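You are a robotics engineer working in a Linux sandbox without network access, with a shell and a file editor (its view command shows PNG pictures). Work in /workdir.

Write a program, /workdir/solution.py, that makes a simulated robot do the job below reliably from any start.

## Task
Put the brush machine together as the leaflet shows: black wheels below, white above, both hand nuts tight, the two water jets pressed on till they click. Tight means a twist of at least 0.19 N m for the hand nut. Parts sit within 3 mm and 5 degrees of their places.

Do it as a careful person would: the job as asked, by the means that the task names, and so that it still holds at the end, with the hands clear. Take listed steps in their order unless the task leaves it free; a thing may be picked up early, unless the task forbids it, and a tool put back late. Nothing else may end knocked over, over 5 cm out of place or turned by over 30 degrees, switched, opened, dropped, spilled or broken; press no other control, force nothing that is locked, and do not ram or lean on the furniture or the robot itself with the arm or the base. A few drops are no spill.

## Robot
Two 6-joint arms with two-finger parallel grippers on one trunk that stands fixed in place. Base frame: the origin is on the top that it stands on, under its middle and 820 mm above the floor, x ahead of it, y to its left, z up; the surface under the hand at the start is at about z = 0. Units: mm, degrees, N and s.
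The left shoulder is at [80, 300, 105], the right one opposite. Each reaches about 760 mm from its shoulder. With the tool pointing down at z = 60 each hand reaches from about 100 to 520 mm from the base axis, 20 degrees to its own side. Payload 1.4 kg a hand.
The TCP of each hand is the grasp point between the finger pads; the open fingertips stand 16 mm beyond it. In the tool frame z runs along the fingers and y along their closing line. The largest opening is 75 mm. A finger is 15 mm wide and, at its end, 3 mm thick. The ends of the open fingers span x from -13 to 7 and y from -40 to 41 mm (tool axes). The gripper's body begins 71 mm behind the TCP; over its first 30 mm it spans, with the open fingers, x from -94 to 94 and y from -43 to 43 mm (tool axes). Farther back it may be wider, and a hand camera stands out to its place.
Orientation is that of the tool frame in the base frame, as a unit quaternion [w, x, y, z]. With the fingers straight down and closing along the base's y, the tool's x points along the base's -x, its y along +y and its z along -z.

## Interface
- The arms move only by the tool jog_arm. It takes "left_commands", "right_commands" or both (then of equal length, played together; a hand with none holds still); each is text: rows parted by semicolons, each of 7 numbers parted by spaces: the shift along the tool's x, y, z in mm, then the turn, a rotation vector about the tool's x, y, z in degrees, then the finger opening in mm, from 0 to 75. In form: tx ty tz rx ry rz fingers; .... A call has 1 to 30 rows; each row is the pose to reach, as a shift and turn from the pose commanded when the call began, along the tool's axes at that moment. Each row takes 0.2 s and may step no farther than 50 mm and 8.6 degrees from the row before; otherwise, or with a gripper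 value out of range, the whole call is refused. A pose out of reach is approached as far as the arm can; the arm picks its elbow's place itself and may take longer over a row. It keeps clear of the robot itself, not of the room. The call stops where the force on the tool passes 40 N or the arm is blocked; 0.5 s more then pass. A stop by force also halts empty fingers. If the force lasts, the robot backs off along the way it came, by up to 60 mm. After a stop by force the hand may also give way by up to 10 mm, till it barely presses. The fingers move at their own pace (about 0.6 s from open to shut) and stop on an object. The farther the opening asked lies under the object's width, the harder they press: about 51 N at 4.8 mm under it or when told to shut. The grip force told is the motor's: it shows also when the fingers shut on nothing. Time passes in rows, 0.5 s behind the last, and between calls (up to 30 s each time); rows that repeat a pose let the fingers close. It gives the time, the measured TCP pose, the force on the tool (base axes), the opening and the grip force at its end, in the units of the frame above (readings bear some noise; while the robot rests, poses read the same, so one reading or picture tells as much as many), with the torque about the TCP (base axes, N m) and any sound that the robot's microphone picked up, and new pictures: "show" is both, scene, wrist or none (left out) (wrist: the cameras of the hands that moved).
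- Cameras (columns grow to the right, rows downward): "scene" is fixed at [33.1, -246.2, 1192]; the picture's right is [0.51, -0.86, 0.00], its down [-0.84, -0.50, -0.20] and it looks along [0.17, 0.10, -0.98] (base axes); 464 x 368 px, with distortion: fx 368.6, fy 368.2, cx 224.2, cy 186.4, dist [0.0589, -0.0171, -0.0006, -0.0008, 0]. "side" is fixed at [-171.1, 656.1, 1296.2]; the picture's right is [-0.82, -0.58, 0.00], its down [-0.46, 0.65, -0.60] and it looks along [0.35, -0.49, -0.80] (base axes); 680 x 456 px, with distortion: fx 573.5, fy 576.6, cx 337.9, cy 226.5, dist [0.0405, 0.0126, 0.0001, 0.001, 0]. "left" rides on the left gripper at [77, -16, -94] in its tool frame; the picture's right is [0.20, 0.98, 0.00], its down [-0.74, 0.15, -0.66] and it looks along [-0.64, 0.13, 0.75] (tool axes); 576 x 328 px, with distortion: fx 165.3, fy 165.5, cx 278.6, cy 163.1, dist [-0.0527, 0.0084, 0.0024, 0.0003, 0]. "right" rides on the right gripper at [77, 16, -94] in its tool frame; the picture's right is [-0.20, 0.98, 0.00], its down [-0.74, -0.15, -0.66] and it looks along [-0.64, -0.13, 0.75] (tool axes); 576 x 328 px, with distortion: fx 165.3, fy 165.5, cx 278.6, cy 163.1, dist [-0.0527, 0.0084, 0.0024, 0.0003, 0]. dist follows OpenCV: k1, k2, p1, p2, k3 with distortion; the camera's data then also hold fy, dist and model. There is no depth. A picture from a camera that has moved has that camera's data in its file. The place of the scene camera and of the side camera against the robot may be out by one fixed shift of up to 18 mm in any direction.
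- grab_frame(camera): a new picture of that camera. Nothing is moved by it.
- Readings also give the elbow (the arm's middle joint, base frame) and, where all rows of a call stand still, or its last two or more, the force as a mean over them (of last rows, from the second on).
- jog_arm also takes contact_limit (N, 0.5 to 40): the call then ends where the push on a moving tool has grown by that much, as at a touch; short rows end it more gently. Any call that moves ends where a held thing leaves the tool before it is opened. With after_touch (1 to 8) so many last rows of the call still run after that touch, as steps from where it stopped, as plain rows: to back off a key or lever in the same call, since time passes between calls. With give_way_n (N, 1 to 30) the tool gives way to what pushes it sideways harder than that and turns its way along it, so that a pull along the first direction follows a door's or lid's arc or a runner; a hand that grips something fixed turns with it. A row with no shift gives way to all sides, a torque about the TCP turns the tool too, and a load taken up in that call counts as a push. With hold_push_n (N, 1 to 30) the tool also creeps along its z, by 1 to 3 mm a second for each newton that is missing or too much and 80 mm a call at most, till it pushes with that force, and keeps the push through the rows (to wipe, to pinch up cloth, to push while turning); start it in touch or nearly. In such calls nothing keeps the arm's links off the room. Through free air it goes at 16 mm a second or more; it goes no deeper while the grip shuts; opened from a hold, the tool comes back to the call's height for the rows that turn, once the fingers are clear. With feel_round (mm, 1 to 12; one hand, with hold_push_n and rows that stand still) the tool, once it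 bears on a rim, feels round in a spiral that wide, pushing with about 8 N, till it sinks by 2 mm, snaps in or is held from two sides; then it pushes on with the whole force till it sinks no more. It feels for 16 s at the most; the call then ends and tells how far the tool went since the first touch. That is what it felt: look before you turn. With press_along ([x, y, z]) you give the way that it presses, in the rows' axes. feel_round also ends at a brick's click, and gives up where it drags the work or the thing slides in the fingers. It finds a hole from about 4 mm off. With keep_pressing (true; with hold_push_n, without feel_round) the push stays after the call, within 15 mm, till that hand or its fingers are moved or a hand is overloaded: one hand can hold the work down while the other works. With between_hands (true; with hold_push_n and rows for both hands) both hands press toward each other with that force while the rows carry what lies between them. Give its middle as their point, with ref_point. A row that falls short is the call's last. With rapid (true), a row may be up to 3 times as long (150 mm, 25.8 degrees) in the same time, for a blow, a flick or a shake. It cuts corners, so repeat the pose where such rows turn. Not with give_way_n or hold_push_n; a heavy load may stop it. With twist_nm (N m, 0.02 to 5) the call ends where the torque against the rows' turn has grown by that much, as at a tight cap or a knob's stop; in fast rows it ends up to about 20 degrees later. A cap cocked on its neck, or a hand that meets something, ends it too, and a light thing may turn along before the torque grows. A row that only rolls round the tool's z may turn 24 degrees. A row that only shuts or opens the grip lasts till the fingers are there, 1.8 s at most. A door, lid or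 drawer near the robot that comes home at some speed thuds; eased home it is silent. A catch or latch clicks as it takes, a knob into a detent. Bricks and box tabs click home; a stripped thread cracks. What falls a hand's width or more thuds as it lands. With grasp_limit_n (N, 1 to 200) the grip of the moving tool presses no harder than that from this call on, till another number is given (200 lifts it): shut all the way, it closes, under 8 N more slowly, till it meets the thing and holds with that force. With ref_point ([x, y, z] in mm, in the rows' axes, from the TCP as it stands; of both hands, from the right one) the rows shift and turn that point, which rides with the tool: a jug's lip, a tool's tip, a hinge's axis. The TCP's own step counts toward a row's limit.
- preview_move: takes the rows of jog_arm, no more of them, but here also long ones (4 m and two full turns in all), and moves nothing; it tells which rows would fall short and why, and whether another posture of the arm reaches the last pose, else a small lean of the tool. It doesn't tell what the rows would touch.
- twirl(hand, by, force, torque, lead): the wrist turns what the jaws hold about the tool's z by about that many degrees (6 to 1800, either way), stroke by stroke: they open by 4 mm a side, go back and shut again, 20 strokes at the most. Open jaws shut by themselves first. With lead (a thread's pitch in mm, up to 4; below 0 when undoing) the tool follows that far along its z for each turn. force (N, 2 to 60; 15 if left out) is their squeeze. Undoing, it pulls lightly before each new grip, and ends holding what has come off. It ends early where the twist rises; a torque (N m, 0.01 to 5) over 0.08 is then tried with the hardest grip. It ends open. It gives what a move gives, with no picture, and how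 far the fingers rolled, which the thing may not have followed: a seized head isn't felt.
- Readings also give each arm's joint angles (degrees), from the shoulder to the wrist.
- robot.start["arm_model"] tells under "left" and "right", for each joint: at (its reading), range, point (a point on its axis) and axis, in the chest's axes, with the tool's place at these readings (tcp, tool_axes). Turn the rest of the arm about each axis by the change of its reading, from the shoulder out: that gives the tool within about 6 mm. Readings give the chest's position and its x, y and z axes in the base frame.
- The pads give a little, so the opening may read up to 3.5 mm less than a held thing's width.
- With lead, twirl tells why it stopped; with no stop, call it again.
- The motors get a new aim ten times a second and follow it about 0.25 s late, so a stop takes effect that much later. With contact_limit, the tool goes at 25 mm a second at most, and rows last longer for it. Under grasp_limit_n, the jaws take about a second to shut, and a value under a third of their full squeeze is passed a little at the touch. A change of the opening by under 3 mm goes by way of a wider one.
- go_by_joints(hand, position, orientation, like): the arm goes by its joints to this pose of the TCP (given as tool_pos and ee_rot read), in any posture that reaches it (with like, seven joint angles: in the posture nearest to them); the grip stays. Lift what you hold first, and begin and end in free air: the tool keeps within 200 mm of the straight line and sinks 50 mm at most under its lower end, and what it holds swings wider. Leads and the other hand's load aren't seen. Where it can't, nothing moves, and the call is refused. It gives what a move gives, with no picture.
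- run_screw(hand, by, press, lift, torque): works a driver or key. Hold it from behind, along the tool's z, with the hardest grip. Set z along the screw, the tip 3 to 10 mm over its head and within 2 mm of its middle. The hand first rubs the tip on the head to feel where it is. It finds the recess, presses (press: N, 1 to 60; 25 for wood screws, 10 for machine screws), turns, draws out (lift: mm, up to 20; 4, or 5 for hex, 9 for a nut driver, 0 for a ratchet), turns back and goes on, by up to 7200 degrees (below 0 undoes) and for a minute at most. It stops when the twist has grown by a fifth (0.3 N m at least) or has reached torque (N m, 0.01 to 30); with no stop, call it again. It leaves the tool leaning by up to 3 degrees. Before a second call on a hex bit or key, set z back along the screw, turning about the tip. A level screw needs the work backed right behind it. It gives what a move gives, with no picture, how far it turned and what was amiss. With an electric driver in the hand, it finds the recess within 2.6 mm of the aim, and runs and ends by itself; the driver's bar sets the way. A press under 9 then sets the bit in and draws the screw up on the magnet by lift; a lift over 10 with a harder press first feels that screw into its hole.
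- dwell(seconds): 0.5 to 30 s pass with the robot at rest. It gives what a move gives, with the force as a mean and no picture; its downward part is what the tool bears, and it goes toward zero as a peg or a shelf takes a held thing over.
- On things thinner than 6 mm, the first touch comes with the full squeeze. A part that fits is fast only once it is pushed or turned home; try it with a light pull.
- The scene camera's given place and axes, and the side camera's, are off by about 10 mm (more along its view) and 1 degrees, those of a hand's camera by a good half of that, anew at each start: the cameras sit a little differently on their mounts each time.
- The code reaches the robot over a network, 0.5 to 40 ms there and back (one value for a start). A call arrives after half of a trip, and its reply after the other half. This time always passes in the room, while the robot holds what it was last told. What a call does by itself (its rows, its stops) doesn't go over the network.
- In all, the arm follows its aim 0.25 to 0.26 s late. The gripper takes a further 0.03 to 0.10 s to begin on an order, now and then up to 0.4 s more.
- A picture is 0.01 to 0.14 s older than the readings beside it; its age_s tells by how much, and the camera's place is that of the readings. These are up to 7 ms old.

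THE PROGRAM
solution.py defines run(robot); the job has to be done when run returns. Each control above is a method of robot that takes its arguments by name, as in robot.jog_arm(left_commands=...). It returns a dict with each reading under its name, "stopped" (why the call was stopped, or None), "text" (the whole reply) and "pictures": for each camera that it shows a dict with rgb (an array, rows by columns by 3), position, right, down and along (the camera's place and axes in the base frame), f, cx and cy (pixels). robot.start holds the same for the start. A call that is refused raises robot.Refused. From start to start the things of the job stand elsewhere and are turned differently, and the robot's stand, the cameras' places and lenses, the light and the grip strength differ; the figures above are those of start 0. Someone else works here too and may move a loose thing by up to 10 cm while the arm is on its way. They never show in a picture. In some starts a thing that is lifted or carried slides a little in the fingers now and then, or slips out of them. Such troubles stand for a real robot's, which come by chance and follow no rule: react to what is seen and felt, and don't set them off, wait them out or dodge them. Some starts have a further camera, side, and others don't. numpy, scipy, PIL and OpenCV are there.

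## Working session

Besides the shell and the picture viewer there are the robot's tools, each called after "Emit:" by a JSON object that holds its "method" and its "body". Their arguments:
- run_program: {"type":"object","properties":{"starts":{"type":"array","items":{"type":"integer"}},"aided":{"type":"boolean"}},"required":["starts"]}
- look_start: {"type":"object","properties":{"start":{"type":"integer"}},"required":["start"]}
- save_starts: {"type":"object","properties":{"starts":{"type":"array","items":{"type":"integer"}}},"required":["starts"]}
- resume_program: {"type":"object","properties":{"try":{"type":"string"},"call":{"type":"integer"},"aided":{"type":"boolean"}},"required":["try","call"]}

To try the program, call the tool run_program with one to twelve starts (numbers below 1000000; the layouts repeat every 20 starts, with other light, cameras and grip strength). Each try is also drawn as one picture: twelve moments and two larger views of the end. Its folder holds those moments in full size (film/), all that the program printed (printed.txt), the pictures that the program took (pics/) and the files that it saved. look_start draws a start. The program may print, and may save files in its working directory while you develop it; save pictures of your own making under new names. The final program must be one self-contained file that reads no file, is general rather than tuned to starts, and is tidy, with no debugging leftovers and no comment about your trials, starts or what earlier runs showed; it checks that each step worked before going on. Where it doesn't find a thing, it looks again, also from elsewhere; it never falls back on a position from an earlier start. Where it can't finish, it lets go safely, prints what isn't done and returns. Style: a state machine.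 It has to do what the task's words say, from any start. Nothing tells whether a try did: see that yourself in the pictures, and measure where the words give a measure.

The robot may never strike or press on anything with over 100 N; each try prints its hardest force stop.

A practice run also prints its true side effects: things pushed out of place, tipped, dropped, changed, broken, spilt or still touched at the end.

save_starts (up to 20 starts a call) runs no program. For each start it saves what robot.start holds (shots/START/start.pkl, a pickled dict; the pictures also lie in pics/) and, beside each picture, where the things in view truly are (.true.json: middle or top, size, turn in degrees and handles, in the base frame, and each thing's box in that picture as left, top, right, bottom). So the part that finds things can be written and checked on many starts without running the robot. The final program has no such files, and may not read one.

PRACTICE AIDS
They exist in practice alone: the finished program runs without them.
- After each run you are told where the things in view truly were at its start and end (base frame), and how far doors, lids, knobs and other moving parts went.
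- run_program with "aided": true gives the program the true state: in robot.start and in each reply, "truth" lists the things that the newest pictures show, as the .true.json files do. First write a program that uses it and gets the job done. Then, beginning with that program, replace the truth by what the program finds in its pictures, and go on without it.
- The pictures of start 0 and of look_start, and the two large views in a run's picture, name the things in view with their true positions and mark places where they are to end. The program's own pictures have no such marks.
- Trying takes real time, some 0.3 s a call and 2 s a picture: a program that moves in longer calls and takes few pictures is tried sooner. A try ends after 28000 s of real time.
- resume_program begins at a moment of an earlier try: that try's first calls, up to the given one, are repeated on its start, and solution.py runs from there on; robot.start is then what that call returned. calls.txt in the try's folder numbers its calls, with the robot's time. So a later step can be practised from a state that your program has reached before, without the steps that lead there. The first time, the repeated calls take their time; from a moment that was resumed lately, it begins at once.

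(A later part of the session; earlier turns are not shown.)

```bash
cd /workdir && cat src/c_shapes.py src/d_belief.py src/e_arm.py
```

```text
# ---------------------------------------------------------------------------
# The machine, its parts and the hand. A part's origin is the middle of its underside, the
# machine's the middle of its deck; the machine's x points from its front to its back.
# ---------------------------------------------------------------------------

TABLE, BOARD = 0.0, 12.0
DECK_HEIGHT = 70.0
SHAFT_Y, COLLAR_TOP, THREAD_FOOT, SHAFT_TOP = 75.0, 18.0, 106.0, 131.0
NIPPLE_X, NIPPLE_Y, NIPPLE_FOOT, NIPPLE_TOP = -76.0, 32.0, 8.0, 20.5
POST_X, POST_TOP = 74.0, 50.0


def ring(radius, z, x=0.0, y=0.0, sides=32):
    angles = np.arange(sides) * 2 * np.pi / sides
    return np.c_[x + radius * np.cos(angles), y + radius * np.sin(angles), np.full(sides, float(z))]


def lathe(*profile, **where):
    """Points of a body of revolution through the (radius, z) pairs."""
    return np.vstack([ring(radius, z, **where) for radius, z in profile])


def both(size, points=2):
    return np.linspace(-size, size, points)


def line(points, contrast, weight=1.0):
    """An outline that hides nothing."""
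    return Body(points, contrast, weight, solid=False)


def machine_shape():
    bodies = [Body(grid(both(79.8, 8), both(132.7, 12), (-60.2, -7)), "teal", rounding=7)]
    for side in (1, -1):
        shaft, nipple = {"y": side * SHAFT_Y}, {"x": NIPPLE_X, "y": side * NIPPLE_Y}
        bodies += [
            Body(lathe((11.9, 0), (11.9, COLLAR_TOP - 1), (10.9, COLLAR_TOP), **shaft), "any", 0.5),
            Body(lathe((5.8, COLLAR_TOP), (5.8, THREAD_FOOT), **shaft), "any", 0.5),
            Body(lathe((4.4, THREAD_FOOT), (4.4, SHAFT_TOP - 1), (3.4, SHAFT_TOP), **shaft), "any"),
            Body(lathe((8.5, 0), (8.5, NIPPLE_FOOT), sides=6, **nipple), "orange", 1.5),
            Body(lathe((3.6, NIPPLE_FOOT), (3.6, NIPPLE_TOP - 0.8), (2.8, NIPPLE_TOP), **nipple), "orange", 1.5),
            Body(grid(POST_X + both(7.7), (side * 107.3, side * 124.5), (0, POST_TOP)), "any"),
        ]
    return bodies


def pan_shape():
    bodies = [line(grid(both(54.7), both(121.4, 13), (0, 17)), "any"),
              line(grid(both(52.3), both(119, 13), (17,)), "dark", 0.7),
              line(grid(both(43.9), both(25.6), (13,)), "light", 0.7),
              Body(grid(both(54), both(121), (0, 2)))]
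    for side in (1, -1):
        bodies += [line(ring(11.5, 2.3, y=side * SHAFT_Y), "any", 1.5),
                   Body(grid((side * 52.7, side * 54.7), both(121.4), (0, 17))),
                   Body(grid(both(54.7), (side * 119.4, side * 121.4), (0, 17)))]
    return bodies


def wheel_shape(contrast):
    return [Body(lathe((37.9, 1.7), (37.9, 22.8)), contrast, 0.7), Body(lathe((18, 22.8), (18, 33.9))),
            line(ring(18, 34), "light"), line(ring(6.3, 34), "dark", 2)]


def nut_shape():
    bodies = [Body(lathe((17, 8.6), (17, 22.4), sides=12), "blue", 1.5)]
    for x, y, _ in ring(1, 0, sides=6):
        lobe = lathe((6.5, 8.6), (6.5, 22.4), x=13 * x, y=13 * y, sides=16)
        root = lathe((10, 8.6), (10, 22.4), x=4 * x, y=4 * y, sides=16)
        bodies.append(Body(np.vstack([lobe, root]), "blue", 1.5))
    return bodies + [Body(lathe((9, 0), (9, 8.6), sides=12))]


def finger_shape(side):
    """A finger in tool axes, with its pad in the plane y = 0."""
    tip = [(3.6, 0, 15.2), (3.6, 2.3, 15.2), (1.1, 0, 16), (1.1, 1.8, 16), (-8.6, 0, 15.8), (-8.6, 1.8, 15.8)]
    kink = [(3.6, 0.9, -10.4), (3.6, 6.6, -10.4), (-29.3, 0, -10.4), (-19.6, 4, -10.4)]
    root = [(3.6, 4.5, -50), (3.6, 23.1, -50), (-60, 0, -49.2), (-60, 8, -49.2)]
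    carriage = [(4, 4, -72), (4, 24, -72), (-80, 0, -72), (-80, 24, -72)]
    return [Body(np.multiply(points, (1, side, 1)), contrast, weight)
            for points, contrast, weight in ((tip + kink, "dark", 2), (kink + root, "dark", 1), (root + carriage, None, 1))]


FINGERS = {side: finger_shape(side) for side in (1, -1)}
PALM = [Body(grid((-90, 5), both(45), (-100, -65))), Body(lathe((35, -100), (35, -200), x=-44, sides=12))]
FINGERTIP = np.array([3.6, 0, 16])


class Kind:
    """What a sort of thing looks like, and how it is held.

    colour: hues and tolerances as in View.tint, to be found at the probes.
    symmetry: the turn after which it looks the same, 0 if it is round.
    width, grip_level, pitches: the fingers close across its y, their tips this far above its underside.
    """

    def __init__(self, name, shape, colour, probes, symmetry=0, count=2, width=0, grip_level=0, pitches=(32, 38, 44)):
        self.name, self.shape, self.colour, self.probes = name, shape, colour, probes
        self.symmetry, self.count = symmetry, count
        self.width, self.grip_level, self.pitches = width, grip_level, pitches
        self.solids = [body for body in shape if body.solid]
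        self.points = np.vstack([body.filling(14) for body in self.solids])
        self.height = self.points[:, 2].max()
        self.reach = np.linalg.norm(self.points[:, :2], axis=1).max()
        self.surroundings = ring(1, self.points[:, 2].min(), sides=8) * np.r_[1.5 * self.points[:, :2].max(0) + 10, 1]


WHEEL_PROBES = np.vstack([ring(13, 34, sides=5), ring(29, 23, sides=8)])
MACHINE = Kind("machine base", machine_shape(), ((-0.17, 0.01, 0.45), (0.1, 0.07, 0.3)),
               grid(both(65, 3), both(120, 4), (0,)), symmetry=180, count=1)
PAN = Kind("splash pan", pan_shape(), ((0.01, 0.03, 0.45), (0.04, 0.04, 0.2)),
           grid(both(38, 3), (-105, -45, 45, 105), (2,)), symmetry=180, count=1, width=51, grip_level=3.5)
SOLE = Kind("sole brush", [Body(grid(both(37.5), both(20.3), (1.5, 18.5)), "yellow", rounding=1.5),
                           Body(grid(both(36.7), both(18.7), (20, 36)), "red", 0.5)],
            ((0.37, 0.05, 0.36), (0.16, 0.07, 0.22)), grid(both(28, 4), both(11), (36,)),
            symmetry=180, count=1, width=44, grip_level=12, pitches=(25, 32, 38))
JET = Kind("water jet", [Body(lathe((8.3, 0), (8.7, 18.7), (3.9, 30)), "orange", 1.5)],
           ((0.28, 0.22, 0.52), (0.12, 0.1, 0.28)), grid((0,), (0,), (6, 11, 16, 21)),
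           width=18, grip_level=5, pitches=(22, 28, 34))
BLACK_WHEEL = Kind("black wheel", wheel_shape("dark"), ((0, 0.01, 0.22), (0.06, 0.06, 0.12)), WHEEL_PROBES,
                   width=36, grip_level=24.5)
WHITE_WHEEL = Kind("white wheel", wheel_shape("any"), ((0.01, 0.015, 0.85), (0.035, 0.035, 0.25)), WHEEL_PROBES,
                   width=36, grip_level=24.5)
SPACER = Kind("spacer ring", [Body(lathe((12.9, 0.7), (12.9, 13.3)), "red", 1.5, 0.7), line(ring(7.8, 14), "dark", 0.5)],
              ((0.39, 0.06, 0.52), (0.17, 0.07, 0.28)), ring(11, 14, sides=8), width=28, grip_level=3)
DISC = Kind("clamp disc", [Body(lathe((23, 0), (23, 9))), line(ring(23, 9), "any"), line(ring(7.4, 9), "any", 0.5)],
            ((0.005, 0.01, 0.68), (0.025, 0.025, 0.28)), ring(15, 9, sides=8), width=46, grip_level=1.5)
NUT = Kind("hand nut", nut_shape(), ((-0.15, -0.21, 0.53), (0.09, 0.1, 0.28)), ring(11, 22, sides=8),
           symmetry=60, width=35, grip_level=4)
GUARD = Kind("splash guard", [Body(grid(both(1.5), both(120, 13), (103.4, 115)), "dark"),
                              Body(grid(both(1.5), both(120, 13), (0, 103.4)), "blue")],
             ((-0.08, -0.03, 0.58), (0.055, 0.05, 0.25)), grid((0,), both(100, 6), (45, 85)),
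             symmetry=180, count=1, width=6)
PARTS = (PAN, SOLE, JET, BLACK_WHEEL, SPACER, WHITE_WHEEL, DISC, NUT, GUARD)


# ---------------------------------------------------------------------------
# Belief: one Kalman filter over the arms' errors and the places of cameras and things
# ---------------------------------------------------------------------------


class Belief:
    def __init__(self):
        self.covariance = np.zeros((0, 0))
        self.members = []

    def enrol(self, member, sigmas):
        self.members.append(member)
        self.covariance = block_diag(self.covariance, spread(*sigmas))
        return slice(len(self.covariance) - len(sigmas), len(self.covariance))

    def blank(self):
        return np.zeros((6, len(self.covariance)))

    def carry(self, slot, rows, noise):
        """The slot's errors become these sums of the present errors, plus noise of this covariance."""
        change = np.eye(len(self.covariance))
        change[slot] = rows
        self.covariance = change @ self.covariance @ change.T
        self.covariance[slot, slot] += noise

    def expected(self, rows, noise):
        return rows @ self.covariance @ rows.T + noise

    def learn(self, rows, expected, found, left=None):
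        """Take in that rows @ errors, expected within one covariance, was found with the other one left."""
        gain = np.linalg.solve(expected, rows @ self.covariance).T
        step = gain @ found
        for member in self.members:
            member.correct(step[member.slot])
        if left is not None:
            self.covariance -= gain @ (expected - left) @ gain.T
            self.covariance = (self.covariance + self.covariance.T) / 2


class Thing:
    """Something with a pose in its parent's axes: those of an arm's tool, the machine or, with none, the room."""

    def __init__(self, belief, kind, pose, sigmas, parent=None):
        self.belief, self.kind, self.pose, self.parent = belief, kind, pose, parent
        self.slot = belief.enrol(self, sigmas)

    def correct(self, step):
        self.pose = nudged(self.pose, step)

    def place(self):
        return self.parent.place() @ self.pose if self.parent else self.pose

    def rows(self):
        """How the errors of the belief step this thing, in the room's axes."""
        rows = self.belief.blank()
        rows[:, self.slot] = np.eye(6)
        if self.parent:
            frame = self.parent.place()
            rows = step_axes(frame) @ rows + lever(frame[:3, :3] @ self.pose[:3, 3]) @ self.parent.rows()
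        return rows

    def seen_from(self, other):
        """Its pose and rows in the other's axes."""
        mine, frame = self.place(), other.place()
        rows = self.rows() - lever(mine[:3, 3] - frame[:3, 3]) @ other.rows()
        return inverse(frame) @ mine, step_axes(frame).T @ rows

    def hand_to(self, parent):
        self.pose, rows = self.seen_from(parent) if parent else (self.place(), self.rows())
        self.parent = parent
        self.belief.carry(self.slot, rows, 0)

    def loosen(self, sigmas, axes=np.eye(4)):
        """It may have moved by about so much along and about the given axes, which are in the parent's."""
        self.belief.covariance[self.slot, self.slot] += step_axes(axes) @ spread(*sigmas) @ step_axes(axes).T

    def restart(self, pose, sigmas, parent=None):
        self.pose, self.parent = pose, parent
        self.belief.carry(self.slot, 0, spread(*sigmas))


# ---------------------------------------------------------------------------
# An arm: where it truly is, and how to move it in spite of its soft, sticky joints
# ---------------------------------------------------------------------------

FRICTION = np.array([0.45, 0.68, 0.9, 1.0, 0.68, 0.67])   # degrees that a moving joint trails its aim
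STIFFNESS = np.array([80, 80, 80, 10, 10, 10])            # N m per radian
SWAY = np.repeat([1.5, -1.35, 1.2, -1.05, 0.9, -0.75, 0.6], 2)
ROW_MM, ROW_DEGREES, CALL_ROWS = 45.0, 7.5, 30
FULL_OPENING = 75.0

# An arm's errors, as (mean, sigma): joint offsets, sag, the tool's seat, the stand, link lengths, gear play,
# and a drift for what these leave over, which fades as the arm moves on.
ARM_ERRORS = np.array(
    [(0, 0.4)] * 3 + [(0, 1.5)] * 2 + [(0, 4.0)]
    + [(0.06, 0.06)] * 2 + [(0.35, 0.6)] * 2
    + [(3.8, 2.8), (0, 2.8), (-1.5, 2.8)] + [(0, 0.3)] * 3
    + [(0, 4.0)] * 3 + [(0, 0.8), (-1.1, 0.8), (0, 0.8)]
    + [(0, 0.5)] * 3
    + [(0.14, 0.08)] + [(0, 0.08)] * 3 + [(0.08, 0.08)] * 2
    + [(0, 0.7)] * 3 + [(0, 0.15)] * 3)


class Trouble(Exception):
    """A step did not go as it should."""


class Chain:
    """The six turning joints of an arm, as the robot describes them."""

    def __init__(self, start, side):
        model = start["arm_model"][side]
        chest = from_axes(start["chest position"], start["chest axes"])
        self.turning = [n for n, (low, high) in enumerate(model["range"]) if high > low]
        self.rest, self.limits, points, axes = (np.array(model[key], float)[self.turning]
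                                                for key in ("at", "range", "point", "axis"))
        self.points = apply(chest, points)
        self.axes = axes @ chest[:3, :3].T / np.linalg.norm(axes, axis=1, keepdims=True)
        self.tool = chest @ from_axes(model["tcp"], model["tool_axes"])

    def frames(self, angles):
        """The tool's pose, and a point and the direction of each joint's axis."""
        turned, points, axes = np.eye(4), np.zeros((6, 3)), np.zeros((6, 3))
        for n, (point, axis, angle) in enumerate(zip(self.points, self.axes, angles - self.rest)):
            points[n], axes[n] = apply(turned, point), turned[:3, :3] @ axis
            joint = pose(turn=axis * angle)
            joint[:3, 3] = point - joint[:3, :3] @ point
            turned = turned @ joint
        return turned @ self.tool, points, axes

    def forward(self, angles):
        return self.frames(angles)[0]

    def jacobian(self, angles):
        tool, points, axes = self.frames(angles)
        return np.vstack([np.radians(np.cross(axes, tool[:3, 3] - points)).T, axes.T])

    def solve(self, goal, angles, model=None):
        """The angles, from these on, at which the model of the arm has the tool at the goal; or None."""
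        weights = np.array([1, 1, 1, 3.5, 3.5, 3.5])
        for _ in range(25):
            miss = gap(goal, (model or self.forward)(angles)) * weights
            if norm(miss) < 0.03:
                return angles
            slope = self.jacobian(angles) * weights[:, None]
            step = np.linalg.solve(slope.T @ slope + 0.005 * np.eye(6), slope.T @ miss)
            angles = angles + step * min(1, 25 / np.abs(step).max())
        return None

    def leeway(self, angles):
        """Degrees to the nearest joint limit."""
        return -90.0 if angles is None else min((angles - self.limits[:, 0]).min(), (self.limits[:, 1] - angles).min())


class Arm:
    def __init__(self, robot, side, belief):
        self.robot, self.side, self.belief = robot, side, belief
        self.chain = Chain(robot.start, side)
        self.stand = self.chain.points[0] * (1, 1, 0)
        self.errors = ARM_ERRORS[:, 0].copy()
        self.slot = belief.enrol(self, ARM_ERRORS[:, 1])
        self.droop = np.array([0, 0.12, 0.15, 0, 0, 0])
        self.opening, self.held, self.angles, self.aim = FULL_OPENING, None, self.chain.rest, self.chain.rest
        self.take_reading(robot.start)
        self.aim, self.commanded = self.angles, self.chain.forward(self.angles)
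        self.stated_mount = inverse(self.commanded) @ View(robot.start["pictures"][side]).stated
        self.camera = Thing(belief, None, self.stated_mount, (5, 3, 5, 0.5, 0.5, 0.5), self)

    # Where it is

    def take_reading(self, reply):
        w, x, y, z = reply[f"{self.side}_ee_rot"]
        measured = pose(reply[f"{self.side}_tool_pos"], Rotation.from_quat([x, y, z, w]).as_rotvec(degrees=True))
        self.take_pose(measured, np.array(reply[f"{self.side}_joint angles"], float)[self.chain.turning])
        self.width = reply[f"{self.side}_grip_width"]
        self.reply = reply

    def take_pose(self, measured, rough):
        angles = self.chain.solve(measured, rough)
        angles = rough if angles is None else angles
        kept = np.exp(-(norm(angles - self.angles) + 0.3) / 12)
        drift = slice(self.slot.stop - 6, self.slot.stop)
        rows = self.belief.blank()
        rows[:, drift] = kept * np.eye(6)
        self.belief.carry(drift, rows, (1 - kept ** 2) * spread(*ARM_ERRORS[-6:, 1]))
        self.errors[-6:] *= kept
        self.angles = angles

    def error_slopes(self, angles, trailing):
        """The tool's pose with the joint offsets alone, and how each of the arm's errors steps it."""
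        tool, points, axes = self.chain.frames(angles + self.errors[:6])
        joints = np.vstack([np.radians(np.cross(axes, tool[:3, 3] - points)).T, axes.T])
        masses = np.array([0, 1.4, 1.0, 0.45, 0, 0.7])
        centres = np.vstack([points[0], (points[1:3] + points[2:4]) / 2, points[4], points[4], points[5] + 45 * tool[:3, 2]])
        arms = np.triu(np.ones((6, 6)))[..., None] * (centres - points[:, None]) * masses[:, None]
        load = (np.cross(arms.sum(1), (0, 0, -0.0098)) * axes).sum(1)
        links = np.diff(points[1:5], axis=0)
        lengths = np.vstack([links.T / np.linalg.norm(links, axis=1), np.zeros((3, 3))])
        return tool, np.hstack([joints, (joints * load)[:, 1:5], step_axes(tool), lever(tool[:3, 3] - self.stand),
                                lengths, joints * np.tanh(3 * trailing), np.eye(6)])

    def place(self, angles=None):
        """The tool's true pose as far as it is known: now, or at rest at other angles."""
        trailing = self.angles - self.aim - self.droop if angles is None else 0
        tool, slopes = self.error_slopes(self.angles if angles is None else angles, trailing)
        return nudged(tool, slopes[:, 6:] @ self.errors[6:])

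    def rows(self):
        rows = self.belief.blank()
        rows[:, self.slot] = self.error_slopes(self.angles, self.angles - self.aim - self.droop)[1]
        return rows

    def correct(self, step):
        self.errors += step

    def bodies(self, width=None):
        """The hand as (shape, pose) pairs in tool axes."""
        width = self.width if width is None else width
        return [(FINGERS[side], pose((0, side * width / 2, 0))) for side in FINGERS] + [(PALM, pose())]

    # What it reaches

    def bearing(self, position):
        return np.degrees(np.arctan2(*(position[:2] - self.stand[:2])[::-1]))

    def angles_for(self, goal, near=None):
        if near is None:
            bearing = self.bearing(goal[:3, 3])
            near = np.array([bearing, 25, 85, 50, 90, np.clip(wrap(bearing - np.degrees(np.arctan2(-goal[0, 1], goal[1, 1]))), -90, 90)])
        return self.chain.solve(goal, near, self.place)

    def straight(self, goal, angles=None, pace=25.0):
        """The angles along a straight way to the goal, at about so many mm a row; None if out of reach."""
        angles = self.angles if angles is None else angles
        start = self.place(angles)
        way = gap(goal, start)
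        count = int(max(norm(way[:3]) / pace, norm(way[3:]) / 5)) + 1
        path = []
        for share in np.arange(1, count + 1) / count:
            angles = self.angles_for(nudged(start, way * share), angles)
            if self.chain.leeway(angles) < 0:
                return None
            path.append(angles)
        return path

    # Moving

    def command(self, aims, opening=None, **options):
        """Send these joint aims, row by row. Tells whether all of them were played."""
        self.opening = self.opening if opening is None else opening
        targets, last = [], self.aim
        for aim in aims:
            way = gap(self.chain.forward(aim), self.chain.forward(last))
            count = int(max(norm(way[:3]) / ROW_MM, norm(way[3:]) / ROW_DEGREES) * 1.05) + 1
            targets += list(np.linspace(last, aim, count + 1)[1:])
            last = aim
        for first in range(0, len(targets), CALL_ROWS):
            batch = targets[first:first + CALL_ROWS]
            steps = [inverse(self.commanded) @ self.chain.forward(aim) for aim in batch]
            rows = "; ".join(" ".join(f"{value:.3f}" for value in (*step[:3, 3], *turn_of(step), self.opening))
                             for step in steps)
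            self.take_reading(self.robot.jog_arm(**{f"{self.side}_commands": rows}, **options))
            self.aim = self.angles if self.reply["stopped"] else batch[-1]
            self.commanded = self.chain.forward(self.aim)
            if self.reply["stopped"]:
                return False
        return True

    def follow(self, path, opening=None, settle=False, push=(0, 0, 0, 0, 0, 0), **limits):
        """Move through these angles, leading each joint by its friction, and pushing (N, N m) if asked to.

        To settle, the joints sway ever less against each other, which leaves each at rest on its aim.
        """
        aims, last, lead = [], self.angles, np.zeros(6)
        jacobian = self.chain.jacobian(path[-1])
        torques = jacobian.T @ (np.array(push) * np.repeat([np.degrees(0.001), 1], 3))
        for angles in path:
            lead = np.clip(lead + (angles - last) / 0.15, -1, 1)
            aims.append(angles - self.droop + FRICTION * lead + np.degrees(torques / STIFFNESS))
            last = angles
        if settle:
            signs = min(grid(*[(1, -1)] * 6), key=lambda signs: norm(jacobian[:3] @ (signs * FRICTION)))
            aims += [last - self.droop + signs * FRICTION * share for share in (*SWAY, 0)]
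        if not self.command(aims, opening, **limits) and not limits:
            raise Trouble(f"the {self.side} arm was stopped: {self.reply['stopped']}")

    def move(self, goal, pace=25.0, **options):
        path = self.straight(goal, pace=pace)
        if path is None:
            raise Trouble(f"the {self.side} arm cannot reach")
        self.follow(path, **options)
        return path[-1]

    def settle(self, goal, within=1.0, tries=3):
        """Come to rest at the goal, in free air."""
        for _ in range(tries):
            angles = self.move(goal, settle=True)
            miss = self.angles - angles
            self.droop += miss * np.where(np.abs(miss) > 0.35, 0.85, 0.4)
            if norm(gap(goal, self.place())[:3]) < within:
                break

    def fingers(self, opening):
        self.command([self.aim] * 2, opening)

    def jump(self, angles):
        """Go by the joints, which also tells for certain what pose the robot counts the next rows from."""
        goal = self.chain.forward(angles)
        x, y, z, w = Rotation.from_matrix(goal[:3, :3]).as_quat()
        self.take_reading(self.robot.go_by_joints(hand=self.side, position=goal[:3, 3].tolist(),
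                                                  orientation=[float(value) for value in (w, x, y, z)]))
        self.aim, self.commanded = angles, goal
```

```bash
cd /workdir && cat src/f_world.py src/g_job.py
```

```text
# ---------------------------------------------------------------------------
# The bench: what is known to be on it, how to look at it and how to get about on it
# ---------------------------------------------------------------------------

FAR_EDGE = 550.0                                   # nothing is looked for or carried beyond this x
SHAPE_DOUBT = spread(0.2, 0.2, 0.2, 0.15, 0.15, 0.15)
SEEN = 0.55                                        # share of an outline that has to be found
CAMERA_BOX = grid(*[both(18)] * 3)
FINGER_POINTS = {side: np.vstack([body.filling(9) for body in FINGERS[side]]) for side in FINGERS}
PALM_POINTS = np.vstack([body.filling(16) for body in PALM])


def resting(kind, sideways, upward=0.3):
    """The sigmas of a thing that stands upright."""
    return sideways, sideways, upward, 0.15, 0.15, np.degrees(sideways / kind.reach) if kind.symmetry else 0.1


class Bench:
    def __init__(self, robot):
        self.robot, self.belief = robot, Belief()
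        self.left, self.right = (Arm(robot, side, self.belief) for side in ("left", "right"))
        self.things, self.machine = [], None

    def of_kind(self, kind):
        return [thing for thing in self.things if thing.kind is kind]

    def add(self, kind, placed, sigmas):
        self.things.append(Thing(self.belief, kind, placed, sigmas))
        return self.things[-1]

    # Looking

    def picture(self, arm):
        view = View(self.robot.grab_frame(camera=arm.side)["pictures"][arm.side])
        arm.take_pose(view.stated @ inverse(arm.stated_mount), arm.angles)
        return view

    @staticmethod
    def hand_in_view(arm):
        return [(shape, inverse(arm.camera.pose) @ placed) for shape, placed in arm.bodies()]

    def setup(self, arm, things):
        """The things as (shape, pose) pairs in the camera's axes, their rows, and their covariance there."""
        poses, rows = zip(*(thing.seen_from(arm.camera) for thing in things))
        rows = np.vstack(rows)
        pairs = [(thing.kind.shape, placed) for thing, placed in zip(things, poses)]
        return pairs, rows, self.belief.expected(rows, block_diag(*[SHAPE_DOUBT] * len(things)))

    def align(self, arm, view, things, scene):
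        """Bring the belief roughly onto the picture, moving the things as one."""
        pairs, rows, expected = self.setup(arm, things)
        back = inverse(pairs[0][1])
        edges = joined([edges._replace(points=apply(back @ placed, edges.points),
                                       outward=edges.outward @ (back @ placed)[:3, :3].T)
                        for edges, (_, placed) in zip(outlines(view, pairs, scene, 5), pairs)])
        if len(edges.points) > 10:
            self.belief.learn(rows[:6], expected[:6, :6], best_step(view, edges, pairs[0][1], expected[:6, :6]))

    def measure(self, arm, view, things, scene):
        """Fit the things to the picture, and learn from those that are found. Gives each one's support."""
        support = {}
        while things:
            pairs, rows, expected = self.setup(arm, things)
            result = fit(view, pairs, expected, scene)
            support.update({thing: share for thing, share, count in zip(things, result.support, result.counts) if count > 8})
            missed = [n for n, thing in enumerate(things) if support.get(thing, 1) < 0.7 * SEEN]
            if not missed:
                self.belief.learn(rows, expected, result.steps, result.covariance)
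                break
            scene = scene + [pairs[n] for n in missed]
            things = [thing for n, thing in enumerate(things) if n not in missed]
        return support

    def in_sight(self, arm, view):
        back = inverse(arm.camera.place())
        near = [(thing, apply(back @ thing.place(), thing.kind.points)) for thing in self.things]
        return [thing for thing, points in near
                if (view.holds(view.pixels(points)) & (points[:, 2] > 20) & (points[:, 2] < 380)).any()]

    def look(self, arm, lead=None, view=None):
        """Take a picture and learn from it. A leading thing is first searched for within its whole doubt."""
        view = view or self.picture(arm)
        scene = self.hand_in_view(arm)
        if lead:
            others = [(thing.kind.shape, thing.seen_from(arm.camera)[0]) for thing in self.in_sight(arm, view) if thing is not lead]
            self.align(arm, view, [lead], scene + others)
        return view, self.measure(arm, view, self.in_sight(arm, view), scene)

    def calibrate_camera(self, arm):
        """Find where the camera sits on the hand, from the fingers at several openings."""
        fingers = [Thing(self.belief, Kind("finger", FINGERS[side], None, None), pose(), [0.1] * 6, arm) for side in FINGERS]
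        for opening in (FULL_OPENING, 45, 20, FULL_OPENING):
            arm.fingers(opening)
            view = self.picture(arm)
            for finger, (_, placed) in zip(fingers, arm.bodies()):
                finger.restart(placed, [0.1] * 6, arm)
            self.align(arm, view, fingers, self.hand_in_view(arm)[2:])
            support = self.measure(arm, view, fingers, self.hand_in_view(arm)[2:])
        if min(support.get(finger, 0) for finger in fingers) < SEEN:
            raise Trouble(f"the {arm.side} camera does not show its fingers")

    # Finding

    def free_spots(self, kind, centre, half, levels):
        """Places for the kind around the centre that no known thing takes up."""
        step = np.clip(kind.reach / 10, 2.5, 7)
        spots = grid(centre[0] + span(half, step), centre[1] + span(half, step), levels)
        spots = spots[(spots[:, 0] > 80) & (spots[:, 0] < FAR_EDGE)]
        for thing in self.things:
            local = np.abs(apply(inverse(thing.place()), spots)[:, :2])
            if thing.kind.symmetry == 180:
                outside = (local - thing.kind.points[:, :2].max(0)).max(1)
            else:
                outside = np.linalg.norm(local, axis=1) - thing.kind.reach
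            spots = spots[(outside > 0.6 * kind.points[:, :2].max(0).min()) | isinstance(thing.parent, Arm)]
        return spots

    def find(self, arm, view, kind, centre, half, levels=(BOARD,)):
        """Look for one more thing of the kind in the arm's picture, around the centre."""
        camera, hand = arm.camera.place(), self.hand_in_view(arm)
        back = inverse(camera)
        scene = hand + [(thing.kind.shape, back @ thing.place()) for thing in self.in_sight(arm, view)]
        spots = self.free_spots(kind, centre, half, levels)
        depth = apply(back, spots)[:, 2]
        spots = spots[(depth > 30) & (depth < 350) & view.holds(view.pixels(apply(back, spots)), -20)]
        if not len(spots):
            return None
        doubt = step_axes(back) @ spread(*resting(kind, 4, 2)) @ step_axes(back).T + spread(0, 0, 0, 0.5, 0.5, 0.5)
        best, best_support = None, SEEN
        for placed in itertools.islice(candidates(view, camera, kind, spots, view.uncovered(hand)), 4):
            result = fit(view, [(kind.shape, back @ placed)], doubt, scene, (3, 2, 1, 1))
            whole = outline(view, kind.shape, back @ placed, whole=True).weight.sum()
            support = result.support[0] * min(1, result.counts[0] / whole / 0.65)
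            if support > best_support:
                found = camera @ nudged(back @ placed, result.steps)
                best, best_support = upright((*found[:2, 3], placed[2, 3]), yaw_of(found)), support
        return None if best is None else self.add(kind, best, resting(kind, 5, 0.3 if len(levels) == 1 else 8))

    def find_machine(self, view):
        """The machine's rough place from a camera that overlooks the bench."""
        spots = grid(np.arange(150, FAR_EDGE, 6), span(500, 6), (BOARD + DECK_HEIGHT,))
        for placed in candidates(view, view.stated, MACHINE, spots, view.uncovered([])):
            self.machine = self.add(MACHINE, placed, (15, 15, 0.3, 0.1, 0.1, 3))
            return True
        return False

    # Getting about

    def bulk(self, arm, width=None):
        """Points all over the hand and what it holds, in tool axes."""
        width = arm.width if width is None else width
        points = [FINGER_POINTS[side] + (0, side * width / 2, 0) for side in FINGERS]
        points += [PALM_POINTS, apply(arm.camera.pose, CAMERA_BOX)]
        if arm.held:
            points.append(apply(arm.held.pose, arm.held.kind.points))
        return np.vstack(points)

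    def clearance(self, points, ignored=()):
        """The least distance from these points to the things on the bench, up to 30 mm."""
        least = 30.0
        for thing in self.things:
            if thing in ignored or isinstance(thing.parent, Arm):
                continue
            local = apply(inverse(thing.place()), points)
            low, high = thing.kind.points.min(0) - 37, thing.kind.points.max(0) + 37
            local = local[((local > low) & (local < high)).all(1)]
            for body in thing.kind.solids if len(local) else ():
                near = local[np.linalg.norm(local - body.centre, axis=1) < body.radius + least]
                if len(near):
                    least = min(least, body.distance(near).min())
        return least

    def room(self, bulk, tool):
        """Clearance for travelling: from the things, the boards and the far edge."""
        points = apply(tool, bulk)
        return min(self.clearance(points), points[:, 2].min() - BOARD, FAR_EDGE + 15 - points[points[:, 2] < 300, 0].max(initial=0))

    @staticmethod
    def raised(arm, angles, height):
        """Angles for the tool above where these have it, leaning out or drawn in as far as its reach asks."""
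        tool = arm.place(angles)
        outward = upright(yaw=arm.bearing(tool[:3, 3]))
        for lean, inward in sorted(grid(range(0, 41, 8), (0, 30, 60, 100)), key=lambda way: way[0] + way[1] / 2):
            step = step_axes(outward) @ (-inward, 0, max(height - tool[2, 3], 0), 0, -lean, 0)
            via = arm.angles_for(nudged(tool, step), angles)
            if arm.chain.leeway(via) > 2:
                return via
        return None

    def travel(self, arm, goal, opening=None):
        """Take the hand through free air to the goal, rising over what is in the way."""
        end = arm.angles_for(goal)
        if arm.chain.leeway(end) < 0:
            raise Trouble(f"the {arm.side} arm cannot reach")
        bulk = self.bulk(arm, max(arm.width, opening or 0))
        ends = [arm.place(), goal]
        rooms = [self.room(bulk, tool) for tool in ends]
        for height in np.arange(min(tool[2, 3] for tool in ends), 420, 25):
            vias = [self.raised(arm, angles, height) for angles in (arm.angles, end)]
            if any(via is None for via in vias):
                continue
            path = [angles for first, last in itertools.pairwise([arm.angles, *vias, end])
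                    for angles in np.linspace(first, last, int(np.abs(last - first).max() / 3) + 2)[1:]]
            if all(self.room(bulk, tool) > min(20, *(room - 2 + norm(tool[:3, 3] - at[:3, 3]) / 3 for room, at in zip(rooms, ends)))
                   for tool in map(arm.place, path)):
                arm.follow(path, opening)
                return
        raise Trouble(f"no free way for the {arm.side} arm")


# ---------------------------------------------------------------------------
# The job
# ---------------------------------------------------------------------------

# A step of the leaflet: the part's seat on the machine, and the height at which it meets what guides it there.
Step = namedtuple("Step", "kind seat mouth")


def leaflet():
    steps = [Step(PAN, (0, 0, 0), SHAFT_TOP), Step(SOLE, (0, 0, 2), 13)]
    steps += [Step(JET, (NIPPLE_X, side * NIPPLE_Y, NIPPLE_FOOT), NIPPLE_TOP) for side in (1, -1)]
    level = COLLAR_TOP
    for kind, height in ((BLACK_WHEEL, 34), (SPACER, 14), (WHITE_WHEEL, 34), (DISC, 9), (NUT, 22)):
        steps += [Step(kind, (0, side * SHAFT_Y, level), SHAFT_TOP) for side in (1, -1)]
        level += height
    return steps + [Step(GUARD, (POST_X, 0, 0), POST_TOP)]


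class Job:
    def __init__(self, robot):
        self.robot, self.bench = robot, Bench(robot)
        self.left, self.right = self.bench.left, self.bench.right

    # Getting ready

    @staticmethod
    def rest_pose(arm):
        return leaning((330, 1.4 * arm.stand[1], 230), 0, 35)

    def park(self, arm):
        self.bench.travel(arm, self.rest_pose(arm))

    def prepare(self):
        for arm in (self.right, self.left):
            arm.move(nudged(arm.place(), (0, 0, 25, 0, -8, 0)))
            arm.move(self.rest_pose(arm))
            arm.jump(arm.angles_for(self.rest_pose(arm)))
            arm.move(leaning((480, 1.4 * arm.stand[1], 330), 0, 65))
            self.bench.calibrate_camera(arm)
            arm.move(self.rest_pose(arm))

    def view_from(self, arm, position, yaw, pitch, lead=None):
        self.bench.travel(arm, leaning(position, yaw, pitch))
        return self.bench.look(arm, lead)

    def locate_machine(self):
        bench = self.bench
        if not bench.find_machine(View(self.robot.grab_frame(camera="scene")["pictures"]["scene"])):
            raise Trouble("the machine base is not in sight")
        machine = bench.machine
        views = {self.right: (((-95, 0, 170), 10, 22), ((-115, 0, 80), 10, 25), ((-105, 95, 120), 35, 25), ((-40, -140, 170), 30, 28)),
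                 self.left: (((-45, 235, 70), -50, 25), ((-110, 185, 60), -40, 25))}
        for arm, places in views.items():
            for offset, yaw, pitch in places:
                self.view_from(arm, apply(machine.place(), offset), yaw_of(machine.place()) + yaw, pitch, machine)
            self.park(arm)

    def missing(self):
        return [kind for kind in PARTS for _ in range(kind.count - len(self.bench.of_kind(kind)))]

    def survey(self):
        bench = self.bench
        for arm, places in ((self.right, ((290, -450, -10), (360, -470, 25), (370, -440, -45))), (self.left, ((280, 300, 0), (400, 300, 0)))):
            for x, y, yaw in places:
                view, _ = self.view_from(arm, (x, y, 150), yaw, 12)
                for kind in self.missing():
                    bench.find(arm, view, kind, (x + 50, y), 260)
                bench.look(arm, view=view)
            self.park(arm)

    # Taking hold and letting go

    def best_of(self, arm, options, bulk, rise, ignored):
        """The (cost, tool pose) option that is best within reach and clear of things, there and so much higher."""
        best, least = None, np.inf
        for cost, tool in sorted(options, key=lambda option: option[0]):
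            if cost >= least:
                break
            leeway = min(arm.chain.leeway(arm.angles_for(shifted(tool, z=z))) for z in (0, rise))
            room = self.bench.clearance(apply(tool, bulk), ignored) if leeway > 2 else -1
            cost += max(12 - room, 0) + 0.5 * max(12 - leeway, 0)
            if room > 0 and cost < least:
                best, least = tool, cost
        return best

    def grasp_for(self, arm, part):
        """The tool's pose in the part's axes, or None if this arm cannot take it."""
        kind, placed = part.kind, part.place()
        bearing = arm.bearing(placed[:3, 3]) - yaw_of(placed)
        options = [(abs(wrap(yaw - bearing)) / 15 + 4 * rank,
                    placed @ upright(yaw=yaw) @ leaning((-2.5, 0, kind.grip_level), 0, pitch) @ pose(-FINGERTIP))
                   for rank, pitch in enumerate(kind.pitches) for yaw in np.arange(0, 360, kind.symmetry or 15)
                   if abs(wrap(yaw - bearing)) < 91]
        tool = self.best_of(arm, options, self.bench.bulk(arm, kind.width + 16), kind.height + 25, [part])
        return None if tool is None else inverse(placed) @ tool

    def pick(self, arm, part, grasp):
        bench, kind = self.bench, part.kind
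        rise = kind.height - kind.grip_level + 14
        bench.travel(arm, shifted(part.place() @ grasp, z=rise + 10), kind.width + 16)
        arm.settle(shifted(part.place() @ grasp, z=rise), within=3)
        part.loosen(resting(kind, 2, 0))
        _, support = bench.look(arm, part)
        if support.get(part, 0) < SEEN:
            raise Trouble(f"the {kind.name} is not where it was")
        arm.settle(part.place() @ grasp, within=1.3)
        arm.fingers(0)
        if abs(arm.width - kind.width + 1.5) > 3:
            raise Trouble(f"the fingers did not close on the {kind.name}")
        level = inverse(arm.place()) @ part.place() @ upright(yaw=yaw_of(grasp @ pose(turn=(0, 180, 0))))
        part.hand_to(arm)
        arm.held = part
        part.pose[1, 3] = 0
        part.loosen((1.0, 0.3, 0.3, 0.3, 0.7, 1.0 if kind.symmetry else 0), level)
        bench.look(arm)
        arm.move(shifted(arm.place(), z=30), pace=10)

    def holding(self, arm, placed):
        """The tool's pose that has the held part at this one."""
        return placed @ inverse(arm.held.pose)

    def turn_for(self, arm, placed, rise, ignored=()):
        """The held part's pose there, turned as suits the arm best."""
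        part, bearing = arm.held, arm.bearing(placed[:3, 3])
        tools = [self.holding(arm, placed @ upright(yaw=yaw)) for yaw in np.arange(0, 360, part.kind.symmetry or 10)]
        options = [(abs(wrap(yaw_of(tool @ pose(turn=(0, 180, 0))) - bearing)) / 15, tool) for tool in tools]
        hand = self.bench.bulk(arm)[:-len(part.kind.points)]
        tool = self.best_of(arm, [option for option in options if option[0] < 6.5], hand, rise, ignored)
        if tool is None:
            raise Trouble(f"the {arm.side} arm cannot put the {part.kind.name} there")
        return tool @ part.pose

    def let_go(self, arm):
        part = arm.held
        part.hand_to(None)
        arm.held = None
        arm.fingers(min(part.kind.width + 16, FULL_OPENING))
        return part

    def set_down(self, arm):
        """Stand the held part on the table between the arms."""
        bench, part = self.bench, arm.held
        spot = upright((*apply(bench.machine.place(), (-130, 225, 0))[:2], TABLE), 90)
        placed = self.turn_for(arm, spot, 40)
        bench.travel(arm, self.holding(arm, shifted(placed, z=45)))
        arm.settle(self.holding(arm, shifted(placed, z=12)), within=3)
        arm.move(self.holding(arm, shifted(placed, z=-2)), pace=4)
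        self.let_go(arm)
        part.restart(upright((*part.pose[:2, 3], TABLE), yaw_of(part.pose)), resting(part.kind, 3))
        arm.move(shifted(arm.place(), z=part.kind.height - part.kind.grip_level + 30), pace=10)

    # Fitting

    def line_up(self, arm, seat, height):
        """Hold the part still at this height over its seat (machine axes), in line with it as the camera sees it."""
        bench, part = self.bench, arm.held
        for _ in range(4):
            arm.settle(self.holding(arm, shifted(bench.machine.place() @ seat, z=height)), within=0.8)
            bench.look(arm)
            miss = gap(shifted(bench.machine.place() @ seat, z=height), part.place())
            if norm(miss[:2]) < 0.8 and abs(miss[2]) < 2:
                break

    def height_over(self, arm, seat):
        return (inverse(self.bench.machine.place() @ seat) @ arm.held.place())[2, 3]

    def lower(self, arm, seat, height, pace=4, **options):
        """Lower the part toward this height over its seat, and tell how far short of it it ends."""
        arm.move(self.holding(arm, shifted(self.bench.machine.place() @ seat, z=height)), pace=pace, **options)
        return self.height_over(arm, seat) - height

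    def stir(self, arm, seat, height, radius):
        """Circle with the part, bearing down lightly, so that it finds its way."""
        centre = self.holding(arm, shifted(self.bench.machine.place() @ seat, z=height))
        path, angles = [], arm.angles
        for share in np.arange(1, 25) / 24:
            size = radius * min(3 * share, 1, 6 * (1 - share))
            angles = arm.angles_for(shifted(centre, size * np.cos(6 * np.pi * share), size * np.sin(6 * np.pi * share)), angles)
            path.append(angles)
        arm.follow(path)
        return self.height_over(arm, seat) - height

    def sink(self, arm, seat, height, **options):
        short = self.lower(arm, seat, height, **options)
        for radius in (2, 3.5, 5):
            if short < 3:
                return True
            target = max(height, height + short - 8)
            if self.stir(arm, seat, target, radius) < 3 and target > height:
                short = self.lower(arm, seat, height, **options)
            else:
                short = self.height_over(arm, seat) - height
        return short < 3

    def bring(self, arm, step):
        """Carry the held part to just over the mouth of its guide. Gives its seat in the machine's axes."""
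        bench, part = self.bench, arm.held
        mouth = step.mouth - step.seat[2]
        seat = inverse(bench.machine.place()) @ self.turn_for(arm, bench.machine.place() @ pose(step.seat), mouth + 20, [bench.machine])
        bench.travel(arm, self.holding(arm, shifted(bench.machine.place() @ seat, z=mouth + 25)))
        part.loosen((0.2, 0.2, 1.0, 0.2, 0.2, 0.2), inverse(arm.place()))
        self.line_up(arm, seat, mouth + 5)
        return seat, mouth

    def leave(self, arm, seat, mouth):
        part = self.let_go(arm)
        part.restart(pose(seat[:3, 3], (0, 0, yaw_of(inverse(self.bench.machine.place()) @ part.pose))), resting(part.kind, 0.5, 0.5), self.bench.machine)
        back = arm.place()[:3, 2] * (-1, -1, 0)
        arm.move(shifted(arm.place(), z=part.kind.height - part.kind.grip_level + 8), pace=8)
        arm.move(shifted(arm.place(), *(35 * back / norm(back))[:2], 10))

    def mount(self, arm, step):
        seat, mouth = self.bring(arm, step)
        if not self.sink(arm, seat, max(mouth - 9, 0)):
            raise Trouble(f"the {step.kind.name} does not go on")
        if not self.sink(arm, seat, -1, pace=5, contact_limit=15):
            raise Trouble(f"the {step.kind.name} does not go down")
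        self.leave(arm, seat, mouth)
```

```bash
cd /workdir && cat devlayer.py e5.py build.sh tools.py offl.py; cat fake.py; ls runs
```

```text
# ----- development layer -----
import pickle, time, traceback, functools, os
np.set_printoptions(precision=1, suppress=True, linewidth=200)
NAMES={'brush machine base':MACHINE,'splash pan':PAN,'sole brush':SOLE,'splash guard':GUARD,'black brush wheel':BLACK_WHEEL,'white brush wheel':WHITE_WHEEL,'spacer ring':SPACER,'clamp disc':DISC,'hand nut':NUT,'water jet':JET}
class Rec:
    def __init__(s,robot):
        s._r=robot; s.start=robot.start; s.Refused=robot.Refused; s.log=[]; s.clock=0; s.truth=robot.start.get('truth')
    def __getattr__(s,name):
        def call(**kw):
            r=getattr(s._r,name)(**kw); e=dict(r); e.pop('text',None)
            if r.get('pictures'): e['pictures']={c:{**p,'rgb':cv2.imencode('.png',np.asarray(p['rgb']))[1].tobytes()} for c,p in r['pictures'].items()}
            s.log.append((name,kw,e)); s.clock=r.get('clock',s.clock)
            if r.get('truth'): s.truth=r['truth']
            extra={k:v for k,v in r.items() if not k.startswith(('left','right','chest')) and k not in('clock','text','pictures','truth','stopped')}
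            if extra or r.get('stopped'): say('   !!',r.get('stopped'),extra)
            return r
        return call
    def dump(s): pickle.dump(dict(start=s.start,log=s.log),open('log.pkl','wb'))
REC=None
def say(*a): print('%d %.0f'%(len(REC.log),REC.clock),*a)
def vs_truth(t):
    c=apply(t.place(),(0,0,30.5 if t.kind is MACHINE else {PAN:8.5,SOLE:18,NUT:11}.get(t.kind,t.kind.height/2)))
    T=[x for x in REC.truth or [] if NAMES.get(x['name']) is t.kind]
    if not T: return '-'
    x=min(T,key=lambda x:norm(c-x['centre'])); d=c-x['centre']
    return '%s%s%s'%(d,' y%.1f'%wrap(yaw_of(t.place())-x['yaw']-(0 if t.kind is NUT else 90),t.kind.symmetry) if t.kind.symmetry else '',' t%.1f/%s'%(tilt_of(t.place()),x['tilt']) if x['tilt'] or tilt_of(t.place())>1 else '')
def trace(cls,name,fmt=None,before=False):
    f=getattr(cls,name)
    @functools.wraps(f)
    def g(s,*a,**k):
        if before: say('>',name,*[getattr(x,'side',None) or getattr(getattr(x,'kind',x),'name','') for x in a])
        r=f(s,*a,**k)
        if fmt: say(' ',name,fmt(s,r,*a,**k))
        return r
    setattr(cls,name,g)
def short(t): return ''.join(w[:3] for w in t.kind.name.split())
def look_fmt(b,r,arm,lead=None,view=None):
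    sup=r[1]; m=[t for t in (lead,arm.held,b.machine) if t in sup]
    return arm.side[0]+' '+' '.join('%s:%.2f'%(short(t),v) for t,v in sup.items())+' | '+' '.join(short(t)+vs_truth(t) for t in dict.fromkeys(m))
def force(arm): return 'F%s w%.1f'%(np.array(arm.reply[arm.side+'_ft_force']),arm.width)
def install():
    trace(Bench,'look',look_fmt)
    trace(Bench,'find',lambda b,r,arm,view,kind,*a,**k:kind.name+(' %s %s'%(r.place()[:3,3],vs_truth(r)) if r else ' -'))
    trace(Bench,'calibrate_camera',lambda b,r,arm:gap(arm.camera.pose,arm.stated_mount))
    trace(Arm,'settle',lambda a,r,goal,**k:'%s droop %s'%(gap(a.place(),goal),a.droop.round(2).tolist()))
    trace(Arm,'fingers',lambda a,r,o:'%s %s'%(o,force(a)))
    for n in ('lower','stir'): trace(Job,n,lambda j,r,arm,seat,h,*a,**k:'h%.1f short %.1f off %s %s'%(h,r,gap(arm.held.place(),j.bench.machine.place()@seat),force(arm)))
    for n in ('pick','set_down','mount'): trace(Job,n,None,True)
def run(robot):
    global REC
    REC=Rec(robot); install(); t=time.process_time()
    try: dev_run(REC)
    except Exception: say(traceback.format_exc())
    finally: REC.dump(); say('cpu',time.process_time()-t)
def dev_run(robot):
    j=Job(robot); b=j.bench
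    j.prepare(); j.locate_machine(); j.survey()
    say('missing',[k.name for k in j.missing()]); 
    for t in b.things: say(short(t),vs_truth(t))
    for step in leaflet():
        if step.kind in (JET,NUT,GUARD): continue
        part=min([t for t in b.of_kind(step.kind) if not t.parent],key=lambda t:abs(t.pose[1,3]))
        g=j.grasp_for(j.right,part)
        if g is None:
            j.park(j.right)
            j.pick(j.left,part,j.grasp_for(j.left,part)); j.set_down(j.left); j.park(j.left)
            g=j.grasp_for(j.right,part)
        j.pick(j.right,part,g); j.mount(j.right,step)
#!/bin/bash
cd /workdir
if [ -n "$1" ]; then cat src/*.py devlayer.py $1 > solution.py; else cat src/*.py > solution.py; fi
python3 -c "import ast;ast.parse(open('/workdir/solution.py').read())"
import pickle, json, numpy as np, cv2, os, glob
STARTS=[0,1,2,3,4,5,7,8,9,10,11,12,13,14,15,17,18,19]
def load(s): return pickle.load(open(f'/workdir/shots/{s}/start.pkl','rb'))
def truth(s):
    out={}
    allt=[]
    for c in ['scene','side','left','right']:
        p=f'/workdir/shots/{s}/pics/000_{c}.true.json'
        if os.path.exists(p):
            for t in json.load(open(p))['things']:
                k=(t['name'],tuple(t['centre']))
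                if k not in out: out[k]=t
    return list(out.values())
def save(name,rgb,scale=1):
    if scale!=1: rgb=cv2.resize(rgb,None,fx=scale,fy=scale,interpolation=cv2.INTER_CUBIC)
    cv2.imwrite('/workdir/tmp/'+name,rgb[...,::-1])
def camK(c): return np.array([[c['f'],0,c['cx']],[0,c['fy'],c['cy']],[0,0,1.]])
def camR(c): return np.array([c['right'],c['down'],c['along']],float).T
def ray(c,uv):
    x=cv2.undistortPoints(np.array([[uv]],float),camK(c),np.array(c['dist'],float))[0,0]
    d=camR(c)@np.r_[x,1]; return np.array(c['position'],float),d/np.linalg.norm(d)
def tri(*obs):
    A=np.zeros((3,3));b=np.zeros(3)
    for c,uv in obs:
        o,d=ray(c,uv); M=np.eye(3)-np.outer(d,d); A+=M;b+=M@o
    return np.linalg.solve(A,b)
def onz(c,uv,z):
    o,d=ray(c,uv); return o+d*(z-o[2])/d[2]
def runlog(n):
    d=sorted(glob.glob(f'/workdir/runs/{n}*'))[0]
    return pickle.load(open(d+'/log.pkl','rb'))
def pics(L):
    return [(i,e['tag'],c,p) for i,e in enumerate(L['log']) if e.get('pictures') for c,p in e['pictures'].items()]
def sheet(name,items,cols=2,scale=1,crop=None,flip=True):
    ims=[]
    for t,im in items:
        if crop: im=im[crop[1]:crop[3],crop[0]:crop[2]]
        if flip: im=im[::-1,::-1]
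        im=cv2.resize(np.ascontiguousarray(im),None,fx=scale,fy=scale,interpolation=cv2.INTER_CUBIC)
        cv2.putText(im,str(t),(3,14),0,.5,(255,0,255),1); ims.append(im)
    h=max(i.shape[0] for i in ims); w=max(i.shape[1] for i in ims)
    ims=[np.pad(i,((0,h-i.shape[0]),(0,w-i.shape[1]),(0,0))) for i in ims]
    while len(ims)%cols: ims.append(ims[0]*0)
    save(name,np.vstack([np.hstack(ims[i:i+cols]) for i in range(0,len(ims),cols)]))
import sys, pickle, numpy as np, glob
from tools import load, truth, sheet, save, STARTS, pics
import subprocess
src=''.join(open(f).read() for f in sorted(glob.glob('/workdir/src/*.py')))+open('/workdir/devlayer.py').read()
open('/workdir/tmp/built.py','w').write(src); exec(compile(src,'/workdir/tmp/built.py','exec'))
def overlay(view,pairs,scene=(),scale=2,crop=None,gamma=1,flip=True):
    im=(255*(view.rgb/255)**gamma).astype(np.uint8); im=cv2.resize(im,None,fx=scale,fy=scale,interpolation=cv2.INTER_CUBIC)
    for e,(s,T) in zip(outlines(view,pairs,scene),pairs):
        if not len(e.points): continue
        px=edge_pixels(view,e,T)[0]; nr,way,m=match_edges(view,e,T,1)
        for p,w,mm in zip(px,way,m):
            cv2.circle(im,tuple(np.round(((p+.5)*scale-.5)*4).astype(int)),4,(0,255,0) if abs(w)<1.2 and mm>.25 else (255,0,255),-1,cv2.LINE_AA,2)
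    if crop: im=im[int(crop[1]*scale):int(crop[3]*scale),int(crop[0]*scale):int(crop[2]*scale)]
    return np.ascontiguousarray(im[::-1,::-1]) if flip else im
def draw(b,arm,view,**k):
    return overlay(view,[(t.kind.shape,t.seen_from(arm.camera)[0]) for t in b.in_sight(arm,view)],b.hand_in_view(arm),**k)
"""A crude stand-in for the robot: perfect joints, pictures from nowhere. Only for catching slips in the code."""
import sys, pickle, numpy as np
from tools import load, truth
src=open('/workdir/solution.py').read(); G={}; exec(compile(src,'/workdir/solution.py','exec'),G); globals().update(G)
class Fake:
    class Refused(Exception): pass
    def __init__(s,n):
        s.start=load(n); s.last={k:v for k,v in s.start.items() if k not in('pictures','arm_model')}; s.ch={h:Chain(s.start,h) for h in('left','right')}
        s.q={h:s.ch[h].rest.copy() for h in s.ch}; s.cmd={h:s.ch[h].forward(s.q[h]) for h in s.ch}
        s.M={h:inverse(s.cmd[h])@View(s.start['pictures'][h]).stated for h in s.ch}; s.job=None
    def put(s,h,T):
        q=s.ch[h].solve(T,s.q[h]); assert q is not None
        if s.ch[h].leeway(q)<-1.5: print('LIMIT',q)
        s.q[h]=q; x,y,z,w=Rotation.from_matrix(T[:3,:3]).as_quat()
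        s.last.update({h+'_tool_pos':T[:3,3].tolist(),h+'_ee_rot':[w,x,y,z],h+'_joint angles':np.insert(q,2,0).tolist()}); s.last['clock']+=.2
    def jog_arm(s,**k):
        for h in s.ch:
            if h+'_commands' in k:
                rows=np.array([r.split() for r in k[h+'_commands'].split(';')],float); assert len(rows)<=30
                d=np.diff(np.vstack([np.zeros(7),rows]),axis=0); assert np.linalg.norm(d[:,:3],axis=1).max()<50 and np.linalg.norm(d[:,3:6],axis=1).max()<8.6,d
                for r in rows: T=s.cmd[h]@pose(r[:3],r[3:6]); s.put(h,T)
                s.cmd[h]=T; s.last[h+'_grip_width']=max(r[6],s.width)
        s.last['clock']+=.5; return dict(s.last)
    width=0
    def go_by_joints(s,hand,position,orientation):
        w,x,y,z=orientation; s.cmd[hand]=pose(position,Rotation.from_quat([x,y,z,w]).as_rotvec(degrees=True)); s.put(hand,s.cmd[hand]); return dict(s.last)
    def grab_frame(s,camera):
        p=dict(s.start['pictures'][camera])
        if camera in s.ch: T=s.cmd[camera]@s.M[camera]; p.update(position=T[:3,3],right=T[:3,0],down=T[:3,1],along=T[:3,2])
        return dict(pictures={camera:p},stopped=None,text='')
n=int(sys.argv[1]); R=Fake(n)
def look(b,arm,lead=None,view=None): return view or b.picture(arm),{t:1 for t in b.things}
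def find(b,arm,view,kind,*a,**k):
    T=[x for x in truth(n) if NAMES[x['name']] is kind]; i=len(b.of_kind(kind))
    if i<len(T): x=T[i]; return b.add(kind,upright((*x['centre'][:2],12),x['yaw']+(0 if kind is NUT else 90)),resting(kind,2))
Bench.look=look; Bench.find=find; Bench.calibrate_camera=lambda b,a:None
pk=Job.pick
def pick(j,arm,part,*a): R.width=part.kind.width-1; return pk(j,arm,part,*a)
Job.pick=pick
import os; os.chdir('/workdir/tmp'); run(R)
002_start0
003_start0
004_start1
004_start10
004_start14
004_start4
005_start1
005_start10
005_start4
```

```bash
cd /workdir && ./build.sh e5.py
```

```text
(no output)
```

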